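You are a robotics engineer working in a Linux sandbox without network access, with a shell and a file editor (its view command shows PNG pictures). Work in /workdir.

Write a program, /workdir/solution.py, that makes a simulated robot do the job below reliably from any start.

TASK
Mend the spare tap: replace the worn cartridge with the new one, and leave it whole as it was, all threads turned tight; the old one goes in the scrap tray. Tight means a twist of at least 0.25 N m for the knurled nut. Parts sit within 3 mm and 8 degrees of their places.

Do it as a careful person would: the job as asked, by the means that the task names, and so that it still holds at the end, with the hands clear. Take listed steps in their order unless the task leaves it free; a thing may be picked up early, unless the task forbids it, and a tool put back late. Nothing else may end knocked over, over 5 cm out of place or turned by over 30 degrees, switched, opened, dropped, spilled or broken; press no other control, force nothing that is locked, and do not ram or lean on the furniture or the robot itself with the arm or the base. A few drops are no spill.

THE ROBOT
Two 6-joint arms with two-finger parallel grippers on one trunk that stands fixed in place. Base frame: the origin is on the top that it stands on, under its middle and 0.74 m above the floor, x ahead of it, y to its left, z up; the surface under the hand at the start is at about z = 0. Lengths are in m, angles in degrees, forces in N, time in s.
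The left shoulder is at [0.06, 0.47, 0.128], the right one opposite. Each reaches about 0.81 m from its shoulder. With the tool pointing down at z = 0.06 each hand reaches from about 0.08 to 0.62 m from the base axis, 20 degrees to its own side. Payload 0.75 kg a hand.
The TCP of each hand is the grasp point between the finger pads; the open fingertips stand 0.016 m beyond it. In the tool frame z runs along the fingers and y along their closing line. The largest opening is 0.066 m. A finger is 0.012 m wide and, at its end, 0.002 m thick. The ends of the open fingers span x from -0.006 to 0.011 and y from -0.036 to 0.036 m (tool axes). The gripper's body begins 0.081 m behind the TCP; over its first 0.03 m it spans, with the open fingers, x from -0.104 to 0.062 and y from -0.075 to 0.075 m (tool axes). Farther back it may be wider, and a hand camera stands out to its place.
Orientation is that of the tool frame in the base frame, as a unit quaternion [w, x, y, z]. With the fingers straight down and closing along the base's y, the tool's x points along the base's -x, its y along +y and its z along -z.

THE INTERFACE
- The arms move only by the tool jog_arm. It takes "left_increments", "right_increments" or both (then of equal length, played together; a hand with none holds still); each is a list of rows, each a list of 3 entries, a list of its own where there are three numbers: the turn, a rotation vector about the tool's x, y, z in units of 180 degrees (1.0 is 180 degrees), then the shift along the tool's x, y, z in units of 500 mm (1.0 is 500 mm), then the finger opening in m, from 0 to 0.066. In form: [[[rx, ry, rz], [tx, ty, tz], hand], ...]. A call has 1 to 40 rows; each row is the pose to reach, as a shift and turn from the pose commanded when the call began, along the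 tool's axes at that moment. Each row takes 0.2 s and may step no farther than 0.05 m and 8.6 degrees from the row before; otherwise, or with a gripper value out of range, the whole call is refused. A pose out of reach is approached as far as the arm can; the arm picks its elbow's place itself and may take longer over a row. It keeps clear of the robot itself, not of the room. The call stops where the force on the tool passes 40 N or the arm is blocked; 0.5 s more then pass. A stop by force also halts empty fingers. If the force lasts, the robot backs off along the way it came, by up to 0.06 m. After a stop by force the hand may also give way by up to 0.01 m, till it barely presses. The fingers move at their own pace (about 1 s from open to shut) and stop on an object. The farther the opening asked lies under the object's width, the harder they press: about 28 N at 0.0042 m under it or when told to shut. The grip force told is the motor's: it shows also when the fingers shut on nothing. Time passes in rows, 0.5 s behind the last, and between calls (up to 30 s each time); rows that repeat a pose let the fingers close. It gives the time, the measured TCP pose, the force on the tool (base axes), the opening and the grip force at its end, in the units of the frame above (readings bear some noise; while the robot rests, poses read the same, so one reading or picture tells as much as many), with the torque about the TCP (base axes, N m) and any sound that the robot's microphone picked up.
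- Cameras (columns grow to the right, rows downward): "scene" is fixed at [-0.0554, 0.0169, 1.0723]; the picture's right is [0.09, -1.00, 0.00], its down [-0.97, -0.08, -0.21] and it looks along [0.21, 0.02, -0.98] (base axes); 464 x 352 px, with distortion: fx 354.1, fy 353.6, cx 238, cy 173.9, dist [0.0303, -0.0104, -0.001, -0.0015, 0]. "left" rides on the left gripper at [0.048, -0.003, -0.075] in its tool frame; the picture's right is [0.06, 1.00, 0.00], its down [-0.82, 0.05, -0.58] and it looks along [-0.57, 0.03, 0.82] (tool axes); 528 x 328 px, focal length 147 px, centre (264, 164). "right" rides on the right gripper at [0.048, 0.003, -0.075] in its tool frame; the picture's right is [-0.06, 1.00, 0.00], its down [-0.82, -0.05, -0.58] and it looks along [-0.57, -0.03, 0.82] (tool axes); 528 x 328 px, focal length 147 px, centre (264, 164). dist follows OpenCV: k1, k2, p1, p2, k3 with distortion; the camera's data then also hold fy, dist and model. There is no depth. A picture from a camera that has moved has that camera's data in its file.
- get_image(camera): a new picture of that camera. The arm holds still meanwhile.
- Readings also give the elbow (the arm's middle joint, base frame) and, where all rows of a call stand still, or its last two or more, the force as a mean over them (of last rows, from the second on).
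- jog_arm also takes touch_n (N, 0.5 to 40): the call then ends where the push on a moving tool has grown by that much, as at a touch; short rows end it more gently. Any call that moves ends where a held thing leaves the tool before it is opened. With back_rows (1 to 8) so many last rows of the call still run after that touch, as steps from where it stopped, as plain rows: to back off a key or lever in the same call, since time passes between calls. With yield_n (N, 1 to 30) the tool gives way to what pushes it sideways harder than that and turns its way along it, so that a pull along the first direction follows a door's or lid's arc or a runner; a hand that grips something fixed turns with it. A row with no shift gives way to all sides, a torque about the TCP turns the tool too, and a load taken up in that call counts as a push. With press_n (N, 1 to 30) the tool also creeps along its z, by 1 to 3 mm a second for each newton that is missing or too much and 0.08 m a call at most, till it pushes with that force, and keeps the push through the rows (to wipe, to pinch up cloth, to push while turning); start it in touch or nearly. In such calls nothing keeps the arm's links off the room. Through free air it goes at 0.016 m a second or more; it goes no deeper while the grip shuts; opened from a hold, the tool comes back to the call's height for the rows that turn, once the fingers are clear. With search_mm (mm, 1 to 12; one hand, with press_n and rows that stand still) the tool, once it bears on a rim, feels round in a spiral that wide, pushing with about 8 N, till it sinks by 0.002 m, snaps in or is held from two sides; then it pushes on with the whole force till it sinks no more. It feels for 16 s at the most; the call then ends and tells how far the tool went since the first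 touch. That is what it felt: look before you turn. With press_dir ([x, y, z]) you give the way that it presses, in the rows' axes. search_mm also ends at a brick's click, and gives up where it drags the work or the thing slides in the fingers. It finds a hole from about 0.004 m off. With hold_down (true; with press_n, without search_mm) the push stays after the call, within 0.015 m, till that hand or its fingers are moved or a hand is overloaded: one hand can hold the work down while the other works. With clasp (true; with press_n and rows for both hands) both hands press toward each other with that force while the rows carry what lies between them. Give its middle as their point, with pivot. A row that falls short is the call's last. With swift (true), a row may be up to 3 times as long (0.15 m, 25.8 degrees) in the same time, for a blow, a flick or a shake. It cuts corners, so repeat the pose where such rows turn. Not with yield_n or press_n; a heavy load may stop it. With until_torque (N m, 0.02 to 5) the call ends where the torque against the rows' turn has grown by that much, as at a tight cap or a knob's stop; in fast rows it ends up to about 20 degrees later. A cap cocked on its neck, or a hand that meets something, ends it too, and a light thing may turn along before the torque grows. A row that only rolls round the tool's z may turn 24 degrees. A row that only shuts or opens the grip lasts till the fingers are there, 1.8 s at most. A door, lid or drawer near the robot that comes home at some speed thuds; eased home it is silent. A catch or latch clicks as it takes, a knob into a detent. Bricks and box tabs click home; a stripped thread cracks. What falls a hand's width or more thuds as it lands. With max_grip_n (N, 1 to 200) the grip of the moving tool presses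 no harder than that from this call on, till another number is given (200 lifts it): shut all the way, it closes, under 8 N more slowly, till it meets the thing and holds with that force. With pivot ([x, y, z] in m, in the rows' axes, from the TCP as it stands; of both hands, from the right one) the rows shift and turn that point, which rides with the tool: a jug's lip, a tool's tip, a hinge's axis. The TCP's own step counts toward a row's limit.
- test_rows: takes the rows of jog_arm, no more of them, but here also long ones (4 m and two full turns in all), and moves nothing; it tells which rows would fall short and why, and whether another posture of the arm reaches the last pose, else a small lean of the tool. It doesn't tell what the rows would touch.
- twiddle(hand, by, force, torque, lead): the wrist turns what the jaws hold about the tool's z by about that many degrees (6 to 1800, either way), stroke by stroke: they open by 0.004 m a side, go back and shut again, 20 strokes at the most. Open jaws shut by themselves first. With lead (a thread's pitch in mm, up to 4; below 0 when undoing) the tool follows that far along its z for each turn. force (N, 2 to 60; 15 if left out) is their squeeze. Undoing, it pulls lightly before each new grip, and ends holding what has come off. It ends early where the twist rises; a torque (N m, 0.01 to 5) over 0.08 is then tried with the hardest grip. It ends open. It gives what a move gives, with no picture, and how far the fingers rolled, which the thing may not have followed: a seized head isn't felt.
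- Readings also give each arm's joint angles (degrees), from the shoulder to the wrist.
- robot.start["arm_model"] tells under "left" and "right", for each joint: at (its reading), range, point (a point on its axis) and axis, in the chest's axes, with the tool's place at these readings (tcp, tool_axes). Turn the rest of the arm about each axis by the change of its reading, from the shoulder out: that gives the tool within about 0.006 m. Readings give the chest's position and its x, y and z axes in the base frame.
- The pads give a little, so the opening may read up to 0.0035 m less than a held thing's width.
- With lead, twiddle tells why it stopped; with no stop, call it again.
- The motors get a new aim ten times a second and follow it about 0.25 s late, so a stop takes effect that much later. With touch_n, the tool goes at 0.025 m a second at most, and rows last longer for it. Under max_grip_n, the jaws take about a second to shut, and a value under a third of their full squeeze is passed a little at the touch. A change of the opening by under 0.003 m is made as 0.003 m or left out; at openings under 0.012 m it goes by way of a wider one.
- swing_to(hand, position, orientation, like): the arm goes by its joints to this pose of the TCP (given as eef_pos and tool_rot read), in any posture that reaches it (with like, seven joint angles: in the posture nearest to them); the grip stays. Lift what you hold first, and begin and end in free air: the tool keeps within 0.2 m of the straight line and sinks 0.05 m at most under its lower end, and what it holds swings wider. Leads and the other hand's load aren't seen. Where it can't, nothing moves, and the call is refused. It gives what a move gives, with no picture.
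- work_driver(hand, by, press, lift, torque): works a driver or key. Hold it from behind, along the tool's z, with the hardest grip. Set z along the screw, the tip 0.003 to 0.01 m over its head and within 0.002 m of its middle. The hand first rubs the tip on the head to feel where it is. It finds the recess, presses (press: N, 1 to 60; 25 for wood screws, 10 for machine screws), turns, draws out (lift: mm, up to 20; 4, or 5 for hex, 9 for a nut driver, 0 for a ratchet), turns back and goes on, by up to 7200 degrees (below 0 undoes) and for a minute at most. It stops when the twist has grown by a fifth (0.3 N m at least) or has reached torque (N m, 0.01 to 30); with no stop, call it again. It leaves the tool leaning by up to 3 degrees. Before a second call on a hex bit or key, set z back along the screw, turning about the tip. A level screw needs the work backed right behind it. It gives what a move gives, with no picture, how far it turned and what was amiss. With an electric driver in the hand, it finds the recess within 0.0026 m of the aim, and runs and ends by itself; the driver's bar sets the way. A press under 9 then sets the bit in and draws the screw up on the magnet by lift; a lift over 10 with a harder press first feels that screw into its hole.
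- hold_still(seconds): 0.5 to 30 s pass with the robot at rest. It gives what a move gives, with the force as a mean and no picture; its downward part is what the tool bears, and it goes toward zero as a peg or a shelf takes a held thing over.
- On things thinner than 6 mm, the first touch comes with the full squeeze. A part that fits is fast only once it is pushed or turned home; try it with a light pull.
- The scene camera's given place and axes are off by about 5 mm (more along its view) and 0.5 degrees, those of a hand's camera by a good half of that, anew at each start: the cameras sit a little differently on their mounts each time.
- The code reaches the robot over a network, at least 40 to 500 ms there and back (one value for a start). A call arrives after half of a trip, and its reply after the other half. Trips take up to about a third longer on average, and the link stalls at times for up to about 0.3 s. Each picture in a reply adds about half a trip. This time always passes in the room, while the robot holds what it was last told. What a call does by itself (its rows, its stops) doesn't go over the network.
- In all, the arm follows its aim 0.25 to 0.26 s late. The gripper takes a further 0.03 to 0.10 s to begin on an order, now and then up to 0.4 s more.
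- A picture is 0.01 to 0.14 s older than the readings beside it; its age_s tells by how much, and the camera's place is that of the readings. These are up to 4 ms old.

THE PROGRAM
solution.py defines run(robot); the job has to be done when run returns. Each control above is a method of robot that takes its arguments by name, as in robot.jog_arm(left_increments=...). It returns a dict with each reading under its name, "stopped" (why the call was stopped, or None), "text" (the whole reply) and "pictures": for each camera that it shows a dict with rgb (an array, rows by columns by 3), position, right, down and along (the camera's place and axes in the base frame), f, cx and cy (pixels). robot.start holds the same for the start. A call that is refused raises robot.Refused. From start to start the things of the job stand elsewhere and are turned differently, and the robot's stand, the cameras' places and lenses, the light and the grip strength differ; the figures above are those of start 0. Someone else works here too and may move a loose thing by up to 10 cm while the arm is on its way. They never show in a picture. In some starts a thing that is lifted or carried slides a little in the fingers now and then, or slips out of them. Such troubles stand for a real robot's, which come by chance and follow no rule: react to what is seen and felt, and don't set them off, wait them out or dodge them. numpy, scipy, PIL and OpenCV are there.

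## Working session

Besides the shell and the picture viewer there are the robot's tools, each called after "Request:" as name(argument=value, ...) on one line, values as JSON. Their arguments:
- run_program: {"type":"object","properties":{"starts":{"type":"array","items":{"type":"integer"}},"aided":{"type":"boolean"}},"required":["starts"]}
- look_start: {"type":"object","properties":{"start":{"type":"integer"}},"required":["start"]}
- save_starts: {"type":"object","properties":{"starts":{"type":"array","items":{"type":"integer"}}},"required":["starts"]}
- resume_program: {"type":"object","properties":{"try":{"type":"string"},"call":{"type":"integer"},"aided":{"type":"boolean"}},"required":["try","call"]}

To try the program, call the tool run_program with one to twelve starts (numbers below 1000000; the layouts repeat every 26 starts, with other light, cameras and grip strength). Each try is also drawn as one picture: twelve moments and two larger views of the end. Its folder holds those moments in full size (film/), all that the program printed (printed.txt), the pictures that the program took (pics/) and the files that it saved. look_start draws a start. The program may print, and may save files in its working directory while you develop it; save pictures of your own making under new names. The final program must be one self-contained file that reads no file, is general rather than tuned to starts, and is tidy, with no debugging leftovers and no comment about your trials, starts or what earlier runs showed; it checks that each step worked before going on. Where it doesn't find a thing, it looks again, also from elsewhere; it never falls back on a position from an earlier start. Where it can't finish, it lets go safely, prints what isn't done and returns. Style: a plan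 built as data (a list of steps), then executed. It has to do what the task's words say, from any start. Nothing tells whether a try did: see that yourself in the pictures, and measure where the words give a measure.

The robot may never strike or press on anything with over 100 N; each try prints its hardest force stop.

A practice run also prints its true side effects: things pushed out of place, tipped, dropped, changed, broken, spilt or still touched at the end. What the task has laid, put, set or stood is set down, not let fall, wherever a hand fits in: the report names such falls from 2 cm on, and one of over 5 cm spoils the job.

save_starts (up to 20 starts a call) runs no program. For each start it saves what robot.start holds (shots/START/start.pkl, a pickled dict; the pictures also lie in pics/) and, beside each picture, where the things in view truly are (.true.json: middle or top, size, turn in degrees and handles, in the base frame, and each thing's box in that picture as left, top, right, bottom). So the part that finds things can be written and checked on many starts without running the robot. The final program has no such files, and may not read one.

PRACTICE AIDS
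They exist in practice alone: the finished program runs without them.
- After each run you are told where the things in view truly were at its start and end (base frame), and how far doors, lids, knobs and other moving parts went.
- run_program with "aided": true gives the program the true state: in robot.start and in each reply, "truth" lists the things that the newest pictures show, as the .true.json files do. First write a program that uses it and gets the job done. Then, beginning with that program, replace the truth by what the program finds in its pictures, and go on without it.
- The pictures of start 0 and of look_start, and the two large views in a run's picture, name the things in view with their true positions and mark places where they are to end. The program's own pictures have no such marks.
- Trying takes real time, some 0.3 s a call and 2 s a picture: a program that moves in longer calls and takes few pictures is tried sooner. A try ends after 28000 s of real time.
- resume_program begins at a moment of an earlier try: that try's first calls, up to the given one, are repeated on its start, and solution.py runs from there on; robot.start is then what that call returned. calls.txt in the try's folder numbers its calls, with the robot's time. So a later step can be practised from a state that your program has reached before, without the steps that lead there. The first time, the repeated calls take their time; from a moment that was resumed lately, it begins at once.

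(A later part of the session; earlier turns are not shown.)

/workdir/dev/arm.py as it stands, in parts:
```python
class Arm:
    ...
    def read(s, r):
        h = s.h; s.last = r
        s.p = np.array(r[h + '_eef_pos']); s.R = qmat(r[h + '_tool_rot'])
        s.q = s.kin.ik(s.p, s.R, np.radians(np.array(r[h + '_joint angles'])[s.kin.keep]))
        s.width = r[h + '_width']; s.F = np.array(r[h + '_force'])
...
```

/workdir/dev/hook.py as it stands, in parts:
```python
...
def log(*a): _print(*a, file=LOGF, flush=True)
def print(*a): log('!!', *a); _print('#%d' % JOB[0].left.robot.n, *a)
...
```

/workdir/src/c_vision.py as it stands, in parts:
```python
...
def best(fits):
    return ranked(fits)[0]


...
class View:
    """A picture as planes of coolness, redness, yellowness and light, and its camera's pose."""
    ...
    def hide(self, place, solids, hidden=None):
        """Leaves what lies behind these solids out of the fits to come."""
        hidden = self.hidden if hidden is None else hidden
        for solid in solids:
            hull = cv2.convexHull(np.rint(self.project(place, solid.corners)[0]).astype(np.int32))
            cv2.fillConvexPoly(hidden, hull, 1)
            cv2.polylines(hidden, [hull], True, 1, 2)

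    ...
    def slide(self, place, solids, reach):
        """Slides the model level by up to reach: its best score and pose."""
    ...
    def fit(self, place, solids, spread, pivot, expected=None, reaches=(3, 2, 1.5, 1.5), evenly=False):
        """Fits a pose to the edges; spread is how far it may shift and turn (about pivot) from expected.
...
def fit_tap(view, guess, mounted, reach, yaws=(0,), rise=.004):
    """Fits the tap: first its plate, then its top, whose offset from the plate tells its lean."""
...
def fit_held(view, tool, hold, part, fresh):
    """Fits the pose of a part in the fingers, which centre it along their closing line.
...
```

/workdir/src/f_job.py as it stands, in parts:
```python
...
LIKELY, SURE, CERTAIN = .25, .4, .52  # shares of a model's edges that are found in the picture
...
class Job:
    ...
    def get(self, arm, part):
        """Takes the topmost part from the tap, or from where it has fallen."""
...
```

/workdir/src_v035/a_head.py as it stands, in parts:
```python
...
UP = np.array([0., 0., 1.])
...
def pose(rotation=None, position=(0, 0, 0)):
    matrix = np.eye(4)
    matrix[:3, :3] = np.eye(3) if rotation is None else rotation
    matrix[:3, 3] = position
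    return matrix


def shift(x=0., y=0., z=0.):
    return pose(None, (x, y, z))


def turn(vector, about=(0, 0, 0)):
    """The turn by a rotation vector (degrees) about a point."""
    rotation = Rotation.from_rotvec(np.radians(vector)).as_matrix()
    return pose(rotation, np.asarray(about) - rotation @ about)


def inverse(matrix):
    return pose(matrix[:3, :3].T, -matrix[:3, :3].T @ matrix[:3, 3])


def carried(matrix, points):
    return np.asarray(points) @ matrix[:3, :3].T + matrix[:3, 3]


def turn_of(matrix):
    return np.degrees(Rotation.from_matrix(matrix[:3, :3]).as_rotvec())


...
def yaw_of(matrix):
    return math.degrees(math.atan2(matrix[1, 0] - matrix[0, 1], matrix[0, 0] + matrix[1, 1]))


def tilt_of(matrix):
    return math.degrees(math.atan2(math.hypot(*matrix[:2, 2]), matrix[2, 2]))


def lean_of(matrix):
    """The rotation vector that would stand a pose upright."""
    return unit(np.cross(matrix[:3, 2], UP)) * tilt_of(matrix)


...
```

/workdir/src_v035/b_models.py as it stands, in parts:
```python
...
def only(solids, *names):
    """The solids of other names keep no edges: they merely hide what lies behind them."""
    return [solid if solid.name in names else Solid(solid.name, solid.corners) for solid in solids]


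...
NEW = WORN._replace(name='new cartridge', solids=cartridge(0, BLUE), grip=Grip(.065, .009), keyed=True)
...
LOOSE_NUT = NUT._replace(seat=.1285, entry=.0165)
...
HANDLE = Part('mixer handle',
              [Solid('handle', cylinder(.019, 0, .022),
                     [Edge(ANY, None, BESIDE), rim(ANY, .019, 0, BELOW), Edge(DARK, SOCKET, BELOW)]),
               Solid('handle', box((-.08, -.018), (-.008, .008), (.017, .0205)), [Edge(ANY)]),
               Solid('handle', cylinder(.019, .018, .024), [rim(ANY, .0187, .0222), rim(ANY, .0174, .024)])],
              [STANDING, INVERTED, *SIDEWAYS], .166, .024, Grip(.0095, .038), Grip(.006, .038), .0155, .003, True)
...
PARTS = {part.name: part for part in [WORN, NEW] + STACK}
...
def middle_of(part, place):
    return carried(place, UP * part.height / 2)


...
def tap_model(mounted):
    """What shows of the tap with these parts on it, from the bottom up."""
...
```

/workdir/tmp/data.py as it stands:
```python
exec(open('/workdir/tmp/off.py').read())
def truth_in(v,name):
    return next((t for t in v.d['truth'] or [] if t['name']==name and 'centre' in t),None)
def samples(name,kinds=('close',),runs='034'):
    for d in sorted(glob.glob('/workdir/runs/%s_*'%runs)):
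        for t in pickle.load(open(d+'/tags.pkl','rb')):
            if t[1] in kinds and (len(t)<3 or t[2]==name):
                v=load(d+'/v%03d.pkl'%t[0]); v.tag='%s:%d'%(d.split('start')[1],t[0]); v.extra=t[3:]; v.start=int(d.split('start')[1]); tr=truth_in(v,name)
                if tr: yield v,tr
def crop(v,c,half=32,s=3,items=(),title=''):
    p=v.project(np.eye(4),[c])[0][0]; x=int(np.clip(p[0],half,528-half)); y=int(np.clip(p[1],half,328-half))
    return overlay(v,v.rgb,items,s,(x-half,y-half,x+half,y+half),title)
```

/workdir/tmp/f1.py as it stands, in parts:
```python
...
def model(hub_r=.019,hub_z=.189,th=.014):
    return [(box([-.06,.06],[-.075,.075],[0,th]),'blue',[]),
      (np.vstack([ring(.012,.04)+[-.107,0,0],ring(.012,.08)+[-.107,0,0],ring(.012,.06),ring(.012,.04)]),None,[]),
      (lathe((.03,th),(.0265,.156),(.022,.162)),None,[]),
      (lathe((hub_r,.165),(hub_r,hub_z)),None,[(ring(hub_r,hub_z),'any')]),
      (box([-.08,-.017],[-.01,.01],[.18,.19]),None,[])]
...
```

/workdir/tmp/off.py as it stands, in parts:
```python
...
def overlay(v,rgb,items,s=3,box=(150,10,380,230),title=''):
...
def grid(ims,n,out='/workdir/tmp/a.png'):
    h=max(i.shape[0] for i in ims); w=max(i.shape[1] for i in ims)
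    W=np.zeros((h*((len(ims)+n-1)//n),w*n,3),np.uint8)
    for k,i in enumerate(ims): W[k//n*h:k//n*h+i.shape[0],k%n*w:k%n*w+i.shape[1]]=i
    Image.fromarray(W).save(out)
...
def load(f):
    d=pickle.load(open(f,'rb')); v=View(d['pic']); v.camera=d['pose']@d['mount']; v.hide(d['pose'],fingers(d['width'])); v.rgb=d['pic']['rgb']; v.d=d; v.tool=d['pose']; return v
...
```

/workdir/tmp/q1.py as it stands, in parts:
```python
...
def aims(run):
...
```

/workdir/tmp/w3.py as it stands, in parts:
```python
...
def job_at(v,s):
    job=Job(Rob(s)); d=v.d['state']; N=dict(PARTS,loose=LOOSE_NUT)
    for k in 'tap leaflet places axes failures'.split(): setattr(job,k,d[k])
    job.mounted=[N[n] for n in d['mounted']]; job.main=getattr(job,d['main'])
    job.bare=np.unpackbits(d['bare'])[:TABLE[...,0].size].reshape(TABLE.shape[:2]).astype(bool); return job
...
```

```bash
cd /workdir; export OMP_NUM_THREADS=1 OPENBLAS_NUM_THREADS=1; cat > tmp/w6.py <<'P'
exec(open('/workdir/tmp/w3.py').read().split("if __name__")[0])
# aim bias: part minus tap axis at the low look; truth against hover estimate and low estimate
E=[]
for d in sorted(glob.glob('/workdir/runs/%s*'%sys.argv[1])):
    s=int(d.split('start')[1])
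    try: L=pickle.load(open(d+'/low.pkl','rb'))
    except OSError: continue
    seen=set()
    for n0,n,name,target in L:
        v=load(d+'/v%03d.pkl'%n); st=v.d['state']; job=job_at(v,s); part=PARTS[name]; hold=st[v.d['side']]['hold']
        T={t['name']:t for t in v.d['truth'] if 'centre' in t}
        if name not in T or 'spare tap' not in T: continue
        y=np.radians(T['spare tap']['yaw']+90); axis=np.array(T['spare tap']['centre'][:2])+.0295*np.array([np.cos(y),np.sin(y)])
        if 'new cartridge' in T and part is not NEW: axis=np.array(T['new cartridge']['centre'][:2])
        c=np.array(T[name]['centre'][:2])
        if part is HANDLE: yy=np.radians(T[name]['yaw']+90); c=c+.0305*np.array([np.cos(yy),np.sin(yy)])
        true=c-axis; mid=middle_of(part,v.tool@hold)
        hover=(mid-carried(job.tap,UP*mid[2]))[:2]
        v.hide(v.tool@hold,part.solids); model=tap_model(job.mounted); out=[]
        for spread in [.003,.003,.0001,.5,.5,1],[.003,.003,.0001,.1,.1,.5],[.003,.003,.001,1.5,1.5,1]:
            f=v.fit(v.slide(job.tap,model,.006).pose,model,spread,carried(job.tap,UP*.14)); out.append((mid-carried(f.pose,UP*.15))[:2])
        e=np.array([hover]+out)-true; E.append((name,e*1000))
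        if s in (97,) and name not in seen: print(s,n,name[:6],'true',true*1000,'err',(e*1000).round(1).tolist(),'%.2f'%f.support)
        seen.add(name)
for name in sorted({e[0] for e in E}):
    A=np.array([e[1] for e in E if e[0]==name]); print(name,len(A),'mean',A.mean(0).round(1).tolist(),'sd',A.std(0).round(1).tolist())
P
python3 tmp/w6.py 036
```

```text
Traceback (most recent call last):
  File "/workdir/tmp/w6.py", line 1, in <module>
    exec(open('/workdir/tmp/w3.py').read().split("if __name__")[0])
    ~~~~^^^^^^^^^^^^^^^^^^^^^^^^^^^^^^^^^^^^^^^^^^^^^^^^^^^^^^^^^^^
  File "<string>", line 1
    exec(open('/workdir/tmp/w1.py').read().split("
                                                 ^
SyntaxError: unterminated string literal (detected at line 1)
```

```bash
cd /workdir; export OMP_NUM_THREADS=1 OPENBLAS_NUM_THREADS=1; python3 - <<'P'
a=open('/workdir/tmp/w1.py').read().split("if __name__")[0]
b=open('/workdir/tmp/w3.py').read().split("\n",1)[1].split("if __name__")[0]
open('/workdir/tmp/jb.py','w').write(a.replace('off.py','data.py')+b)
P
sed -i "1s/.*/exec(open('\/workdir\/tmp\/jb.py').read())/" tmp/w6.py; python3 tmp/w6.py 036
```

```text
97 383 new ca true [ 2.86  5.61] err [[-3.0, -5.7], [-1.9, -4.9], [-2.4, -4.8], [-1.4, -5.4]] 0.57
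97 604 thrust true [ 0.00  1.00] err [[-0.1, -1.4], [-1.3, -0.1], [-1.0, -0.2], [-1.3, -0.1]] 0.76
97 709 knurle true [ 0.00  1.00] err [[-0.2, -0.7], [-1.9, 0.8], [-1.7, 0.5], [-1.9, 0.9]] 0.88
97 815 limite true [ 0.00  0.00] err [[-0.1, -0.4], [-1.4, 0.2], [-1.4, 0.1], [-1.1, 0.2]] 0.78
97 916 dome c true [ 1.00  0.00] err [[-0.9, -0.6], [-1.5, 0.9], [-1.6, 0.7], [-1.5, 0.9]] 0.88
97 1053 mixer  true [ 1.12  0.23] err [[-1.1, -0.2], [-1.9, 0.2], [-1.8, 0.2], [-1.9, 0.3]] 0.89
dome cover 8 mean [[-1.2, -0.5], [-1.3, 0.3], [-1.3, 0.1], [-1.2, 0.3]] sd [[0.8, 0.9], [0.5, 0.4], [0.5, 0.4], [0.5, 0.4]]
knurled nut 6 mean [[-0.2, -0.4], [-1.2, 0.6], [-1.0, 0.4], [-1.3, 0.7]] sd [[0.1, 0.8], [0.5, 0.5], [0.6, 0.5], [0.6, 0.4]]
limiter ring 8 mean [[-1.0, -0.3], [-1.3, 0.3], [-1.4, 0.2], [-1.3, 0.3]] sd [[0.7, 0.6], [0.6, 0.3], [0.4, 0.4], [0.7, 0.3]]
mixer handle 6 mean [[-1.5, 0.1], [-1.9, 0.4], [-2.0, 0.4], [-1.8, 0.5]] sd [[0.7, 0.6], [0.8, 0.6], [0.8, 0.6], [0.8, 0.6]]
new cartridge 11 mean [[-0.8, -1.9], [-0.0, -2.1], [-0.5, -1.8], [0.1, -2.1]] sd [[2.2, 3.8], [1.8, 3.2], [2.1, 3.2], [1.6, 3.0]]
thrust washer 8 mean [[-0.1, -0.4], [-0.7, -0.0], [-0.7, 0.1], [-0.7, -0.1]] sd [[0.6, 0.8], [0.5, 0.9], [0.3, 0.7], [0.5, 0.8]]
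```

```bash
cd /workdir; ./lg 036_start97 new 349 413 | grep -v "fit_tap 0.[0-6]\|fit_loose 0.[0-4]" | cut -c1-210 | awk '!/^ #[0-9]* [0-9]*s/ || /press|g 3[0-9]/' | head -70 | cut -c1-190 | tail -52; ./lg 036_start97 new 540 548 | cut -c1-250; export OMP_NUM_THREADS=1; sed -i 's/if s in (97,) and name not in seen/if part is NEW/' tmp/w6.py; python3 tmp/w6.py 036 | grep "new ca "
```

```text
 < choose (Grasp(stage=0, yaw=-90, pitch=35), 0)
 #361 look new [115, 88, 41] y-94.0 t0
 fit_loose 0.75 [114.9 86.4 -0.4] yaw -2.8 lean [-2.0 1.8]
 > take left new cartridge
 #371 414s l [114.4 92.9 77.4] yaw -94.4 lean [34.5 -2.7] F [-0.1, 1.5, 2.7] Tz 0.07 w 7.8 g 33.2
 #372 look new [116, 88, 41] y-92.0 t1
 fit_held 0.85 [34.7 0.1 67.0] yaw 90.6 lean [-0.8 144.5]
 #373 416s l [113.3 96.9 116.0] yaw -94.2 lean [32.9 -3.0] F [-0.5, 0.4, -4.0] Tz 0.06 w 7.8 g 32.9
 > aim left new cartridge
 #374 419s l [184.8 -112.2 261.9] yaw -101.6 lean [35.3 -7.1] F [-1.4, 5.5, -4.0] Tz 0.07 w 7.8 g 33.1
 #375 420s l [186.8 -116.4 247.5] yaw -101.7 lean [35.5 -7.0] F [-0.1, -0.5, 1.4] Tz -0.03 w 7.8 g 32.5
 #376 look new [187, -122, 212] y-100.0 t2
 fit_held 0.72 [35.1 -0.7 66.8] yaw 89.3 lean [2.5 144.2]
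 #377 421s l [187.4 -119.3 237.0] yaw -102.3 lean [34.9 -7.1] F [0.4, -0.1, 1.8] Tz -0.08 w 7.8 g 33.2
 #378 422s l [186.7 -119.5 231.5] yaw -102.3 lean [34.8 -7.5] F [1.5, -1.4, 1.8] Tz -0.01 w 7.8 g 32.7
 #379 423s l [186.1 -119.9 231.0] yaw -102.9 lean [35.0 -8.0] F [0.1, 0.0, 1.0] Tz -0.04 w 7.8 g 33.1
 #380 424s l [186.1 -119.8 226.9] yaw -102.7 lean [34.8 -7.9] F [0.4, -0.9, 1.7] Tz -0.06 w 7.8 g 33.3
 #381 424s l [185.7 -119.3 222.8] yaw -102.7 lean [34.8 -8.0] F [0.6, -3.2, 2.5] Tz -0.04 w 7.8 g 33.1
 #382 425s l [187.2 -120.3 217.4] yaw -102.5 lean [34.9 -7.8] F [0.6, -3.5, 0.8] Tz -0.06 w 7.8 g 32.9
 #383 look new [187, -126, 182] y-101.0 t2
 > seat left new cartridge
 #384 426s l [187.4 -120.1 213.4] yaw -102.3 lean [34.8 -7.7] F [1.2, -3.1, 1.4] Tz -0.02 w 7.8 g 32.9
 #385 427s l [185.4 -119.6 209.1] yaw -102.7 lean [34.6 -8.2] F [1.1, -3.4, 1.4] Tz -0.05 w 7.8 g 32.5
 #386 428s l [185.5 -119.9 209.0] yaw -102.6 lean [34.7 -8.1] F [0.9, -1.4, 1.7] Tz -0.03 w 7.8 g 33.0
 #387 428s l [186.5 -119.7 206.6] yaw -102.5 lean [34.6 -7.9] F [1.3, -3.6, 0.3] Tz -0.07 w 7.8 g 33.2
 #388 429s l [187.2 -120.5 205.3] yaw -102.3 lean [34.9 -7.7] F [0.8, -4.2, 3.8] Tz -0.03 w 7.8 g 33.0
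 #389 430s l [187.1 -120.8 205.2] yaw -102.2 lean [35.2 -8.0] F [1.7, -3.5, 7.4] Tz -0.05 w 7.8 g 33.1
 #390 447s l [187.6 -120.4 203.8] yaw -102.4 lean [36.9 -8.1] F [1.0, -5.5, 11.4] Tz -0.1 w 7.8 g 33.1 {'press_n': 8.0, 'search_mm': 4} ['the left tool went since the first touch: [0.0007, 0
 #391 447s l [187.3 -119.9 203.7] yaw -103.0 lean [36.8 -8.2] F [0.2, -1.8, 8.1] Tz 0.03 w 7.8 g 33.3
 #392 448s l [187.3 -119.0 203.8] yaw -103.0 lean [36.5 -8.1] F [-1.1, -0.4, 4.7] Tz 0.03 w 7.8 g 33.0
 #393 449s l [187.7 -119.6 204.1] yaw -99.2 lean [36.8 -6.1] F [0.6, -4.3, 10.5] Tz -0.09 w 7.8 g 33.5
 #394 450s l [187.7 -119.4 204.1] yaw -98.9 lean [37.1 -5.8] F [0.4, -2.4, 12.6] Tz -0.05 w 7.8 g 33.3
 #395 451s l [187.7 -119.4 204.1] yaw -98.9 lean [37.1 -5.8] F [0.6, -2.9, 9.0] Tz -0.07 w 7.8 g 32.9
 #396 451s l [187.7 -119.3 204.1] yaw -98.9 lean [37.1 -5.8] F [-1.8, -0.1, 7.6] Tz -0.01 w 7.8 g 32.7
 #397 452s l [187.7 -119.1 204.1] yaw -99.1 lean [37.0 -5.9] F [-0.7, -0.6, 5.6] Tz 0.01 w 7.8 g 33.1
 #398 453s l [187.7 -118.7 204.3] yaw -99.1 lean [36.7 -5.7] F [-0.4, 0.5, 4.1] Tz 0.01 w 7.8 g 33.8
 #399 454s l [189.3 -116.3 203.6] yaw -106.6 lean [35.3 -10.4] F [-2.6, 4.1, 2.2] Tz 0.03 w 7.8 g 33.6
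 #400 455s l [189.4 -116.3 203.6] yaw -106.6 lean [35.3 -10.4] F [-1.4, 2.4, 5.7] Tz -0.03 w 7.8 g 33.2
 #401 455s l [189.5 -116.4 203.6] yaw -106.7 lean [35.3 -10.4] F [-1.1, 5.2, 3.8] Tz 0.04 w 7.8 g 32.8
 #402 456s l [188.3 -119.7 204.6] yaw -95.2 lean [37.0 -3.4] F [1.2, -4.3, 8.9] Tz -0.07 w 7.8 g 33.1
 #403 457s l [188.0 -119.3 204.6] yaw -94.9 lean [37.4 -3.1] F [1.6, -6.2, 10.1] Tz -0.05 w 7.8 g 33.0
 #404 458s l [188.0 -119.3 204.6] yaw -94.9 lean [37.4 -3.1] F [-0.2, -1.2, 6.2] Tz 0.02 w 7.8 g 32.7
 #405 459s l [188.1 -119.0 204.7] yaw -94.9 lean [37.4 -3.1] F [0.1, 0.3, 5.4] Tz 0.02 w 7.8 g 33.2
 #406 460s l [192.3 -116.6 203.0] yaw -110.2 lean [34.5 -13.1] F [-1.4, 5.4, 3.2] Tz 0.07 w 7.8 g 32.4
 #407 460s l [192.4 -116.7 203.0] yaw -110.2 lean [34.5 -13.3] F [-0.8, 3.4, 5.8] Tz -0.01 w 7.8 g 33.2
 #408 461s l [192.5 -116.7 203.0] yaw -110.2 lean [34.5 -13.3] F [-1.0, 4.2, 6.4] Tz -0.03 w 7.8 g 33.0
 #409 462s l [192.5 -116.8 203.0] yaw -110.2 lean [34.5 -13.3] F [-0.7, 2.2, 4.5] Tz 0.07 w 7.8 g 32.9
 #410 463s l [191.4 -118.5 203.8] yaw -102.9 lean [36.2 -8.7] F [1.7, -2.7, 9.4] Tz -0.05 w 7.8 g 33.5
 #411 463s l [190.9 -118.6 203.8] yaw -102.8 lean [36.3 -8.4] F [1.2, -3.4, 9.4] Tz -0.07 w 7.8 g 33.5
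 < seat False
 #412 464s l [190.8 -116.8 203.9] yaw -102.7 lean [35.6 -8.2] F [-0.9, 2.4, 2.0] Tz 0.01 w 7.8 g 33.0
 #413 465s l [191.0 -115.9 204.6] yaw -102.2 lean [34.5 -8.4] F [-1.6, 5.8, -2.4] Tz 0.04 w 7.8 g 33.0
 #540 594s l [187.6 -119.1 204.2] yaw -104.7 lean [36.5 -6.7] F [1.4, -4.7, 1.4] Tz -0.02 w 7.8 g 33.1
 #541 595s l [187.6 -119.7 203.3] yaw -104.7 lean [36.9 -6.7] F [1.9, -4.0, 4.7] Tz -0.04 w 7.8 g 33.1
 #542 596s l [187.5 -119.4 203.3] yaw -104.8 lean [37.4 -6.8] F [1.1, -5.3, 6.2] Tz -0.06 w 7.8 g 33.2
 #543 605s l [182.5 -117.2 189.8] yaw -104.2 lean [39.4 -6.4] F [-0.7, 0.9, -0.8] Tz 0.1 w 7.8 g 33.3 {'press_n': 8.0, 'search_mm': 4} ['the left tool went since the first touch: [-0.0044, 0.0022, -0.0136]', 'stopped in row 3 (left hand): it sank and
 #544 606s l [181.9 -118.4 189.0] yaw -100.2 lean [39.6 -4.3] F [0.9, -1.6, 5.4] Tz -0.11 w 7.8 g 33.5
 #545 606s l [181.8 -118.6 188.6] yaw -100.1 lean [39.8 -4.0] F [0.5, -1.9, 5.3] Tz -0.09 w 7.8 g 32.9
 #546 607s l [181.6 -118.9 188.1] yaw -99.9 lean [40.0 -4.0] F [0.4, -1.8, 7.4] Tz -0.07 w 7.8 g 33.0
 < seat True
 > release left
 #547 608s l [181.5 -118.8 187.9] yaw -100.2 lean [40.1 -4.1] F [0.8, -5.3, 3.9] Tz -0.07 w 7.8 g 33.4
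 #548 609s l [182.8 -118.0 186.8] yaw -100.4 lean [39.6 -3.6] F [-0.7, -1.1, 0.2] Tz 0.04 w 28.7 g 0.1
100 371 new ca true [-0.74 -4.64] err [[0.8, 1.8], [2.8, -0.7], [1.4, 0.7], [3.0, -0.9]] 0.72
101 534 new ca true [ 0.66 -0.08] err [[-0.2, 1.1], [-0.1, 1.2], [0.3, 0.8], [-0.2, 1.1]] 0.89
102 380 new ca true [-0.05 -1.12] err [[-0.1, 1.4], [0.3, 0.6], [0.6, 0.7], [0.2, 0.7]] 0.74
103 503 new ca true [-1.43  1.06] err [[0.1, 0.7], [0.3, -0.1], [-0.1, 0.3], [0.3, -0.1]] 0.82
104 377 new ca true [-1.06  0.12] err [[1.2, 0.1], [1.5, 0.8], [1.2, 0.8], [1.5, 0.6]] 0.77
97 383 new ca true [ 2.86  5.61] err [[-3.0, -5.7], [-1.9, -4.9], [-2.4, -4.8], [-1.4, -5.4]] 0.57
97 427 new ca true [ 2.86  8.61] err [[-3.6, -7.7], [-2.4, -6.7], [-3.5, -6.6], [-2.1, -5.6]] 0.63
97 479 new ca true [ 2.86  8.61] err [[-3.8, -7.6], [-2.4, -7.1], [-3.6, -6.7], [-1.7, -6.5]] 0.57
97 532 new ca true [ 1.86  7.61] err [[-3.1, -6.4], [-1.5, -6.1], [-2.4, -5.9], [-1.2, -6.3]] 0.58
98 465 new ca true [ 1.26 -4.53] err [[3.1, 1.1], [2.9, -0.7], [3.1, 1.2], [2.5, -0.8]] 0.75
99 366 new ca true [-0.36 -0.13] err [[0.2, 0.6], [0.2, 0.4], [0.3, -0.0], [0.2, 0.2]] 0.84
```

```bash
cd /workdir; export OMP_NUM_THREADS=1 OPENBLAS_NUM_THREADS=1; cat > tmp/w7.py <<'P'
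exec(open('/workdir/tmp/jb.py').read())
ims=[]
for s,n in (97,376),(97,383),(97,427),(100,371):
    v=load('/workdir/runs/036_start%d/v%03d.pkl'%(s,n)); st=v.d['state']; hold=st['left']['hold']; tap=st['tap']
    T={t['name']:t for t in v.d['truth'] if 'centre' in t}
    print(s,n,'tap',tap[:3,3]*1000,'held mid',middle_of(NEW,v.tool@hold)*1000,'tilt',lean_of(v.tool@hold),'true',T['new cartridge']['centre'],T['spare tap']['centre'],'lean',turn_of(pose(st['left']['lean'])))
    ims.append(overlay(v,v.rgb,[(tap,tap_model([])),(v.tool@hold,NEW.solids)],4,(170,20,370,200)))
grid(ims,2)
P
python3 tmp/w7.py; grep -B3 -A12 "> see_tap left" runs/036_start97/log.txt | grep "fit_tap\|#" | cut -c1-170 | head -20
```

```text
97 376 tap [ 183.69 -124.61   -0.87] held mid [ 183.85 -126.64  209.56] tilt [ 0.75  0.32 -0.00] true [0.187, -0.122, 0.212] [0.155, -0.127, 0.067] lean [ 3.17  0.66  0.01]
97 383 tap [ 183.80 -130.06    0.00] held mid [ 183.67 -130.18  179.97] tilt [-0.09 -0.79  0.00] true [0.187, -0.126, 0.182] [0.155, -0.127, 0.067] lean [ 3.17  0.66  0.01]
97 427 tap [ 184.13 -129.55    0.96] held mid [ 183.41 -128.66  180.41] tilt [-0.69 -0.13  0.00] true [0.187, -0.123, 0.184] [0.155, -0.127, 0.067] lean [ 3.17  0.66  0.01]
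100 371 tap [231.63 -34.50  -3.08] held mid [231.66 -37.37 178.21] tilt [-1.85 -0.61  0.00] true [0.232, -0.035, 0.183] [0.204, -0.037, 0.067] lean [-0.77  0.55  0.00]
  #348 386s r [ 296.4 -390.2  288.7] yaw 0.6 lean [ 0.4 -0.8] F [-1.5, -0.4, -1.2] Tz 0.0 w 66.0 g 0.0  
  #349 387s r [ 303.1 -389.5  282.9] yaw -0.2 lean [-0.6  0.4] F [1.1, 0.7, 2.1] Tz -0.03 w 66.0 g 0.1  
  #350 391s l [201.5  -1.9 235.1] yaw -98.8 lean [28.3 -4.0] F [-1.3, 4.3, -1.6] Tz -0.02 w 66.0 g 0.1  
  #351 392s l [201.4  -9.7 234.8] yaw -98.7 lean [30.6 -4.1] F [0.9, 0.4, 2.4] Tz -0.05 w 66.0 g 0.0  
  #352 look tap [155, -127, 67] y-99.0 t0; new [115, 88, 41] y-94.0 t0; washer [298, -397, 2] y-91.0 t0; ring [247, -8, 4] y-91.0 t0; handle [228, -253, 12] y-91.0 t0; nu
     fit_tap 0.77 [ 186.6 -138.1    4.3] yaw -11.2 lean [2.4 1.1] top [ 183.7 -131.9  154.1] armlean [0.0 0.0]
     fit_tap 0.77 [ 186.6 -137.8    5.1] yaw -11.3 lean [2.6 1.1] top [ 183.6 -130.9  154.9] armlean [0.0 0.0]
     fit_tap 0.78 [ 186.5 -138.1    4.5] yaw -11.4 lean [2.5 0.8] top [ 184.4 -131.5  154.3] armlean [0.0 0.0]
     fit_tap 0.74 [ 187.5 -140.1   -2.6] yaw -10.4 lean [0.1 3.2] top [ 179.2 -139.8  147.2] armlean [0.0 0.0]
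     fit_tap 0.75 [ 186.9 -140.2    1.8] yaw -10.8 lean [3.9 2.1] top [ 181.4 -130.0  151.3] armlean [0.0 0.0]
     fit_tap 0.39 [ 174.7 -138.0    1.1] yaw -13.2 lean [ 2.7 -3.6] top [ 184.1 -130.8  150.7] armlean [0.0 0.0]
     fit_tap 0.25 [198.2 -98.1  -9.1] yaw -7.8 lean [-7.7  6.5] top [ 181.2 -118.1  138.6] armlean [0.0 0.0]
  #553 613s l [ 183.1 -118.3  212.8] yaw -100.2 lean [38.7 -3.8] F [0.1, 2.2, -2.1] Tz 0.03 w 28.7 g 0.1  
  #554 614s l [ 182.6 -119.5  221.9] yaw -100.2 lean [39.1 -4.1] F [0.2, 0.8, -1.9] Tz 0.05 w 28.7 g 0.0  
  #555 616s l [211.9   6.8 247.4] yaw -101.6 lean [35.7 -6.6] F [1.8, -4.6, 0.4] Tz 0.06 w 28.7 g 0.1  
  #556 616s l [210.3  10.6 235.5] yaw -101.9 lean [34.8 -7.0] F [0.7, -2.5, 2.1] Tz -0.06 w 28.7 g 0.2  
  #557 look tap [155, -127, 67] y-99.0 t0; new [183, -132, 144] y-102.0 t0; washer [298, -397, 2] y-91.0 t0; handle [228, -253, 12] y-91.0 t0; nut [358, -355, 13] y-39.0 
     fit_tap 0.74 [ 184.2 -125.3   -4.8] yaw -10.7 lean [1.1 1.4] top [ 180.6 -122.4  145.2] armlean [3.2 0.7]
  #558 617s l [208.3  15.1 233.3] yaw -100.4 lean [33.8 -6.5] F [2.3, -5.1, 1.3] Tz -0.07 w 28.7 g 0.0  
  #559 618s l [204.7  18.0 227.1] yaw -100.9 lean [33.7 -6.8] F [2.9, -5.3, 1.4] Tz -0.05 w 28.7 g 0.0  
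```

View /workdir/tmp/a.png

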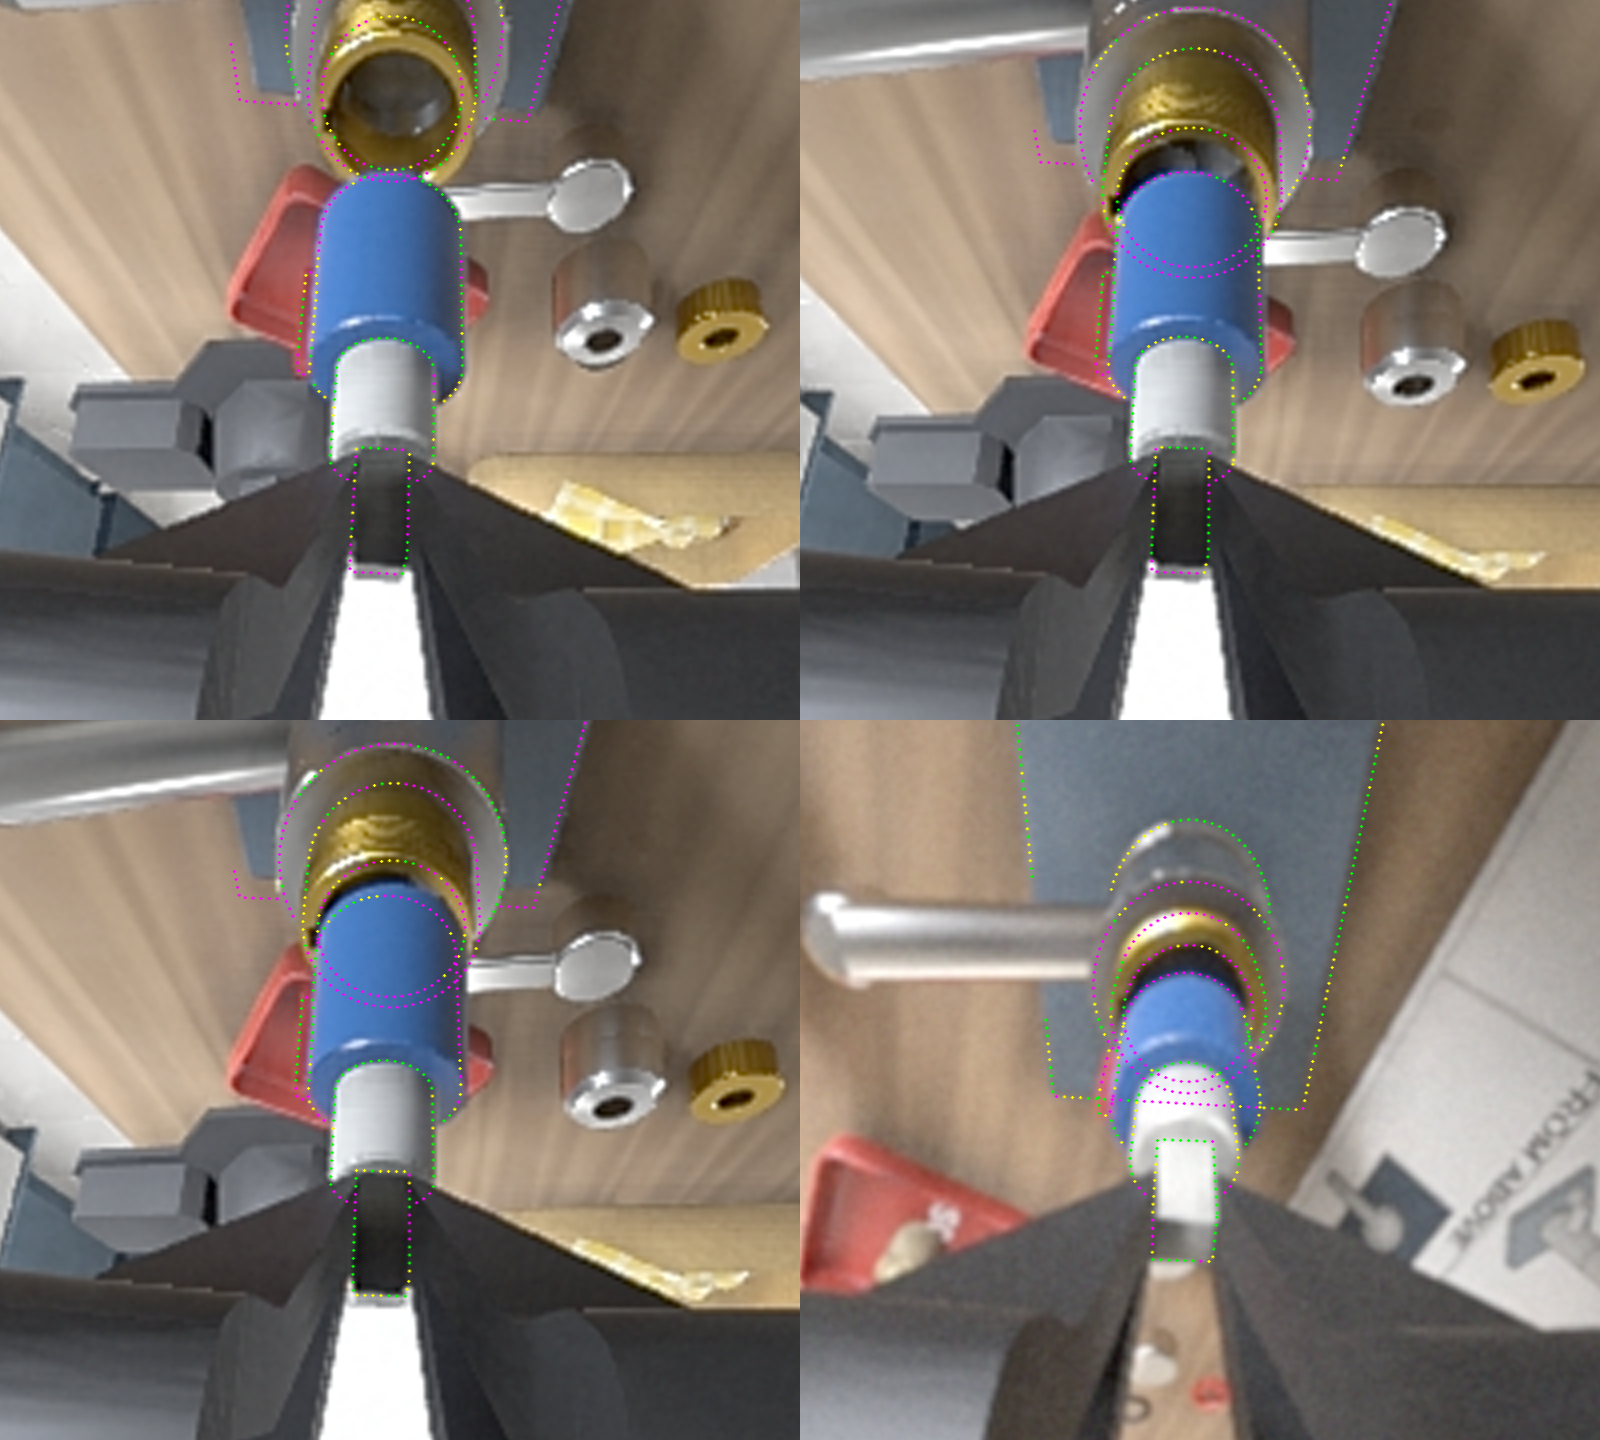

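```bash
cd /workdir; export OMP_NUM_THREADS=1 OPENBLAS_NUM_THREADS=1; cat > tmp/w8.py <<'P'
exec(open('/workdir/tmp/jb.py').read())
N=dict(PARTS,loose=LOOSE_NUT); S=[]
for d in sorted(glob.glob('/workdir/runs/03[0356]_*')):
    s=int(d.split('start')[1]); log=open(d+'/log.txt').read(); seen=set()
    ns=[(int(n),'hover') for n in re.findall(r'> aim \w+ [^\n]*\n(?:  #[^\n]*s [lr] [^\n]*\n)+  #(\d+) look',log)]
    try: ns+=[(l[1],'low') for l in pickle.load(open(d+'/low.pkl','rb'))]
    except OSError: pass
    for n,kind in ns:
        v=load(d+'/v%03d.pkl'%n); st=v.d['state']; a=st[v.d['side']]; part=N[a['part']]; name=part.name
        if (name,kind) in seen and name!='new cartridge': continue
        seen.add((name,kind)); T={t['name']:t for t in v.d['truth'] if 'centre' in t}
        if name not in T or 'spare tap' not in T: continue
        y=np.radians(T['spare tap']['yaw']+90); axis=np.array(T['spare tap']['centre'][:2])+.0295*np.array([np.cos(y),np.sin(y)])
        c=np.array(T[name]['centre']); yy=np.radians(T[name]['yaw']+90); c[:2]+={HANDLE.name:.0305,NEW.name:.001}.get(name,0)*np.array([np.cos(yy),np.sin(yy)])
        f=fit_held(v,v.tool,a['hold'],part,False); hold=f.pose if f.support>LIKELY else a['hold']; v.hide(v.tool@hold,part.solids)
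        S.append(dict(tag='%s:%d'%(d[14:],n),kind=kind,name=name,v=v,tap=st['tap'],mounted=[N[m] for m in st['mounted']],mid=middle_of(part,v.tool@hold),true=c-[*axis,0],level=a.get('level'),pitch=tilt_of(v.tool@turn((180,0,0)))))
        v.d=None
pickle.dump([dict(s,v=s['v'].__dict__,mounted=[m.name for m in s['mounted']]) for s in S],open('/workdir/tmp/aims.pkl','wb')); print(len(S))
P
python3 tmp/w8.py; cat > tmp/w9.py <<'P'
exec(open('/workdir/tmp/jb.py').read())
S=pickle.load(open('/workdir/tmp/aims.pkl','rb'))
for s in S:
    v=View.__new__(View); v.__dict__.update(s['v']); s['v']=v; s['mounted']=[PARTS[m] for m in s['mounted']]
def A(s):
    v=s['v']; model=tap_model(s['mounted'])
    return v.fit(v.slide(s['tap'],model,.006).pose,model,[.003,.003,.001 if s['level'] is None else .0001,.5,.5,1],carried(s['tap'],UP*.14))
def B(s):
    return fit_tap(s['v'],s['tap'],s['mounted'],.012,(0,),.004 if s['level'] is None else .0002)
def C(s,lean=2):
    v=s['v']; model=tap_model(s['mounted']); top=only(model[:3])+model[3:]; out=[]
    for rise in (-.006,-.003,0,.003,.006) if s['level'] is None else (0,):
        P=v.slide(shift(z=rise)@s['tap'],top,.008).pose; piv=carried(P,UP*.13)
        aside=(v.slide(P,only(model,'plate'),.012).pose-P)[:3,3]
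        Q=turn(np.degrees(np.cross(aside,UP)/.11),piv)@P
        out.append(v.fit(Q,model,[.003,.003,.001 if s['level'] is None else .0001,lean,lean,1],piv))
    return best(out)
def D(s):
    v=s['v']; model=tap_model(s['mounted']); top=only(model[:3])+model[3:]; out=[]
    for rise in (-.006,-.003,0,.003,.006) if s['level'] is None else (0,):
        P=v.slide(shift(z=rise)@s['tap'],top,.008).pose
        out.append(v.fit(P,top,[.003,.003,.001 if s['level'] is None else .0001,.5,.5,1],carried(P,UP*.13)))
    return best(out)
if __name__=='__main__':
  G={}
  for s in S:
    if sys.argv[1] not in s['name']: continue
    e=[]
    for F in A,B,C,D:
        f=F(s); l=carried(inverse(f.pose),s['mid']); est=carried(turn(UP*yaw_of(f.pose)),l); e.append(np.r_[(est-s['true'])*1000,f.support])
    key=(s['name'][:6],s['kind'],s['pitch']>12); G.setdefault(key,[]).append(e)
    if s['pitch']>22: print(s['tag'],s['kind'],round(s['pitch']),' | '.join('%4.1f %4.1f %4.1f %.2f'%tuple(x) for x in e))
  for k,e in sorted(G.items()):
    e=np.array(e); print(k,len(e),' | '.join('rms %.1f %.1f max %.1f min %.2f'%(*np.sqrt((e[:,i,:2]**2).mean(0)),np.hypot(e[:,i,0],e[:,i,1]).max(),e[:,i,3].min()) for i in range(4)))
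P
python3 tmp/w9.py ' '
```

```text
180
033_start67:371 hover 23 -1.2 -1.7 -0.2 0.57 |  4.7 -1.1  2.1 0.65 |  4.4 -1.7 -0.3 0.65 |  2.2 -1.2  3.4 0.45
033_start71:372 hover 36 -2.3 -2.3  6.5 0.53 | -0.2  1.9  2.1 0.61 | -0.1  2.5  3.2 0.61 | -2.2 -2.2  0.8 0.56
035_start90:373 hover 29  0.7 -0.4 -1.0 0.69 |  0.6 -0.0 -1.6 0.71 |  0.7 -0.0 -1.6 0.71 |  0.7 -1.7 -1.5 0.58
035_start97:379 hover 31 -1.7 -1.4 -2.8 0.54 | -0.1  1.1 -5.5 0.70 |  0.0  1.2 -5.3 0.67 | -1.9  0.1  0.6 0.58
036_start97:376 hover 36 -2.4 -5.8 -2.5 0.51 | -1.1 -2.8 -4.4 0.66 | -0.7 -2.5 -5.1 0.63 | -3.9 -5.3 -1.9 0.58
036_start97:419 hover 36 -2.8 -7.6 -4.0 0.49 | -1.5 -4.3 -5.6 0.63 | -1.2 -4.3 -5.7 0.64 | -3.2 -5.9 -0.1 0.55
036_start97:471 hover 36 -3.3 -7.5 -4.7 0.50 | -1.2 -2.8 -3.8 0.62 | -1.4 -3.1 -4.6 0.61 | -4.2 -4.3  1.1 0.56
036_start97:523 hover 36 -2.6 -6.7 -5.6 0.55 | -0.6 -1.9 -3.8 0.64 |  0.6 -0.1  0.2 0.65 | -3.9 -7.5 -7.7 0.56
036_start97:383 low 36 -3.0 -5.1 -2.8 0.53 | -2.2 -4.1 -6.0 0.65 | -2.3 -4.9 -7.5 0.64 | -2.8 -5.0 -2.5 0.63
036_start97:427 low 35 -2.6 -6.9 -5.4 0.57 | -2.4 -5.1 -8.6 0.72 | -2.3 -4.9 -8.4 0.73 | -3.3 -6.6 -5.1 0.56
036_start97:479 low 35 -2.7 -7.4 -4.9 0.52 | -2.2 -6.2 -8.3 0.64 | -2.7 -7.0 -9.9 0.65 | -4.2 -9.5 -10.4 0.56
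036_start97:532 low 37 -2.0 -6.0 -7.4 0.59 | -0.9 -2.9 -6.7 0.65 | -1.1 -3.1 -7.1 0.64 | -2.1 -2.5  0.4 0.59
('dome c', 'hover', False) 23 rms 1.0 0.7 max 2.6 min 0.77 | rms 4.9 1.7 max 9.6 min 0.81 | rms 3.9 1.3 max 9.6 min 0.79 | rms 1.9 0.8 max 4.6 min 0.50
('dome c', 'low', False) 6 rms 0.5 0.6 max 1.4 min 0.81 | rms 2.3 1.2 max 6.0 min 0.82 | rms 2.3 1.2 max 6.1 min 0.81 | rms 1.6 1.0 max 4.1 min 0.51
('knurle', 'hover', False) 23 rms 1.6 1.1 max 5.5 min 0.75 | rms 1.6 1.2 max 5.4 min 0.75 | rms 1.6 1.3 max 5.5 min 0.75 | rms 1.6 1.0 max 5.4 min 0.54
('knurle', 'low', False) 6 rms 0.7 0.4 max 1.2 min 0.83 | rms 0.7 0.4 max 1.1 min 0.84 | rms 0.7 0.4 max 1.1 min 0.83 | rms 0.7 0.4 max 1.2 min 0.55
('limite', 'hover', False) 23 rms 0.5 0.6 max 1.7 min 0.71 | rms 1.4 0.8 max 6.7 min 0.71 | rms 0.7 0.6 max 1.7 min 0.70 | rms 0.4 0.6 max 1.8 min 0.48
('limite', 'low', False) 6 rms 0.6 0.6 max 1.0 min 0.80 | rms 0.7 0.6 max 1.1 min 0.80 | rms 0.6 0.6 max 1.0 min 0.76 | rms 0.6 0.6 max 1.1 min 0.58
('mixer ', 'hover', False) 19 rms 1.5 0.9 max 6.3 min 0.83 | rms 1.5 0.9 max 6.2 min 0.83 | rms 1.5 0.9 max 6.2 min 0.83 | rms 1.5 0.9 max 6.3 min 0.61
('mixer ', 'low', False) 5 rms 0.5 0.5 max 1.2 min 0.83 | rms 0.5 0.5 max 1.2 min 0.83 | rms 0.4 0.5 max 1.2 min 0.80 | rms 0.5 0.5 max 1.0 min 0.59
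('new ca', 'hover', False) 11 rms 0.9 0.8 max 1.9 min 0.76 | rms 1.2 1.1 max 2.9 min 0.74 | rms 1.1 1.1 max 2.9 min 0.77 | rms 0.7 0.8 max 1.6 min 0.50
('new ca', 'hover', True) 18 rms 1.7 3.5 max 8.2 min 0.49 | rms 1.4 1.7 max 4.8 min 0.61 | rms 1.3 1.7 max 4.7 min 0.61 | rms 2.1 3.0 max 8.5 min 0.45
('new ca', 'low', False) 5 rms 0.8 0.7 max 1.6 min 0.70 | rms 1.4 0.9 max 2.4 min 0.74 | rms 1.2 0.8 max 2.3 min 0.74 | rms 0.9 0.5 max 1.6 min 0.51
('new ca', 'low', True) 6 rms 2.2 5.3 max 7.9 min 0.52 | rms 1.7 4.1 max 6.6 min 0.64 | rms 1.8 4.3 max 7.5 min 0.64 | rms 2.7 5.3 max 10.4 min 0.49
('thrust', 'hover', False) 23 rms 0.8 0.6 max 2.6 min 0.71 | rms 0.9 0.6 max 2.7 min 0.71 | rms 0.9 0.6 max 2.6 min 0.71 | rms 0.8 0.6 max 2.6 min 0.53
('thrust', 'low', False) 6 rms 0.9 1.1 max 2.5 min 0.74 | rms 0.9 1.1 max 2.6 min 0.76 | rms 0.9 1.1 max 2.6 min 0.75 | rms 0.9 1.0 max 2.3 min 0.54
```

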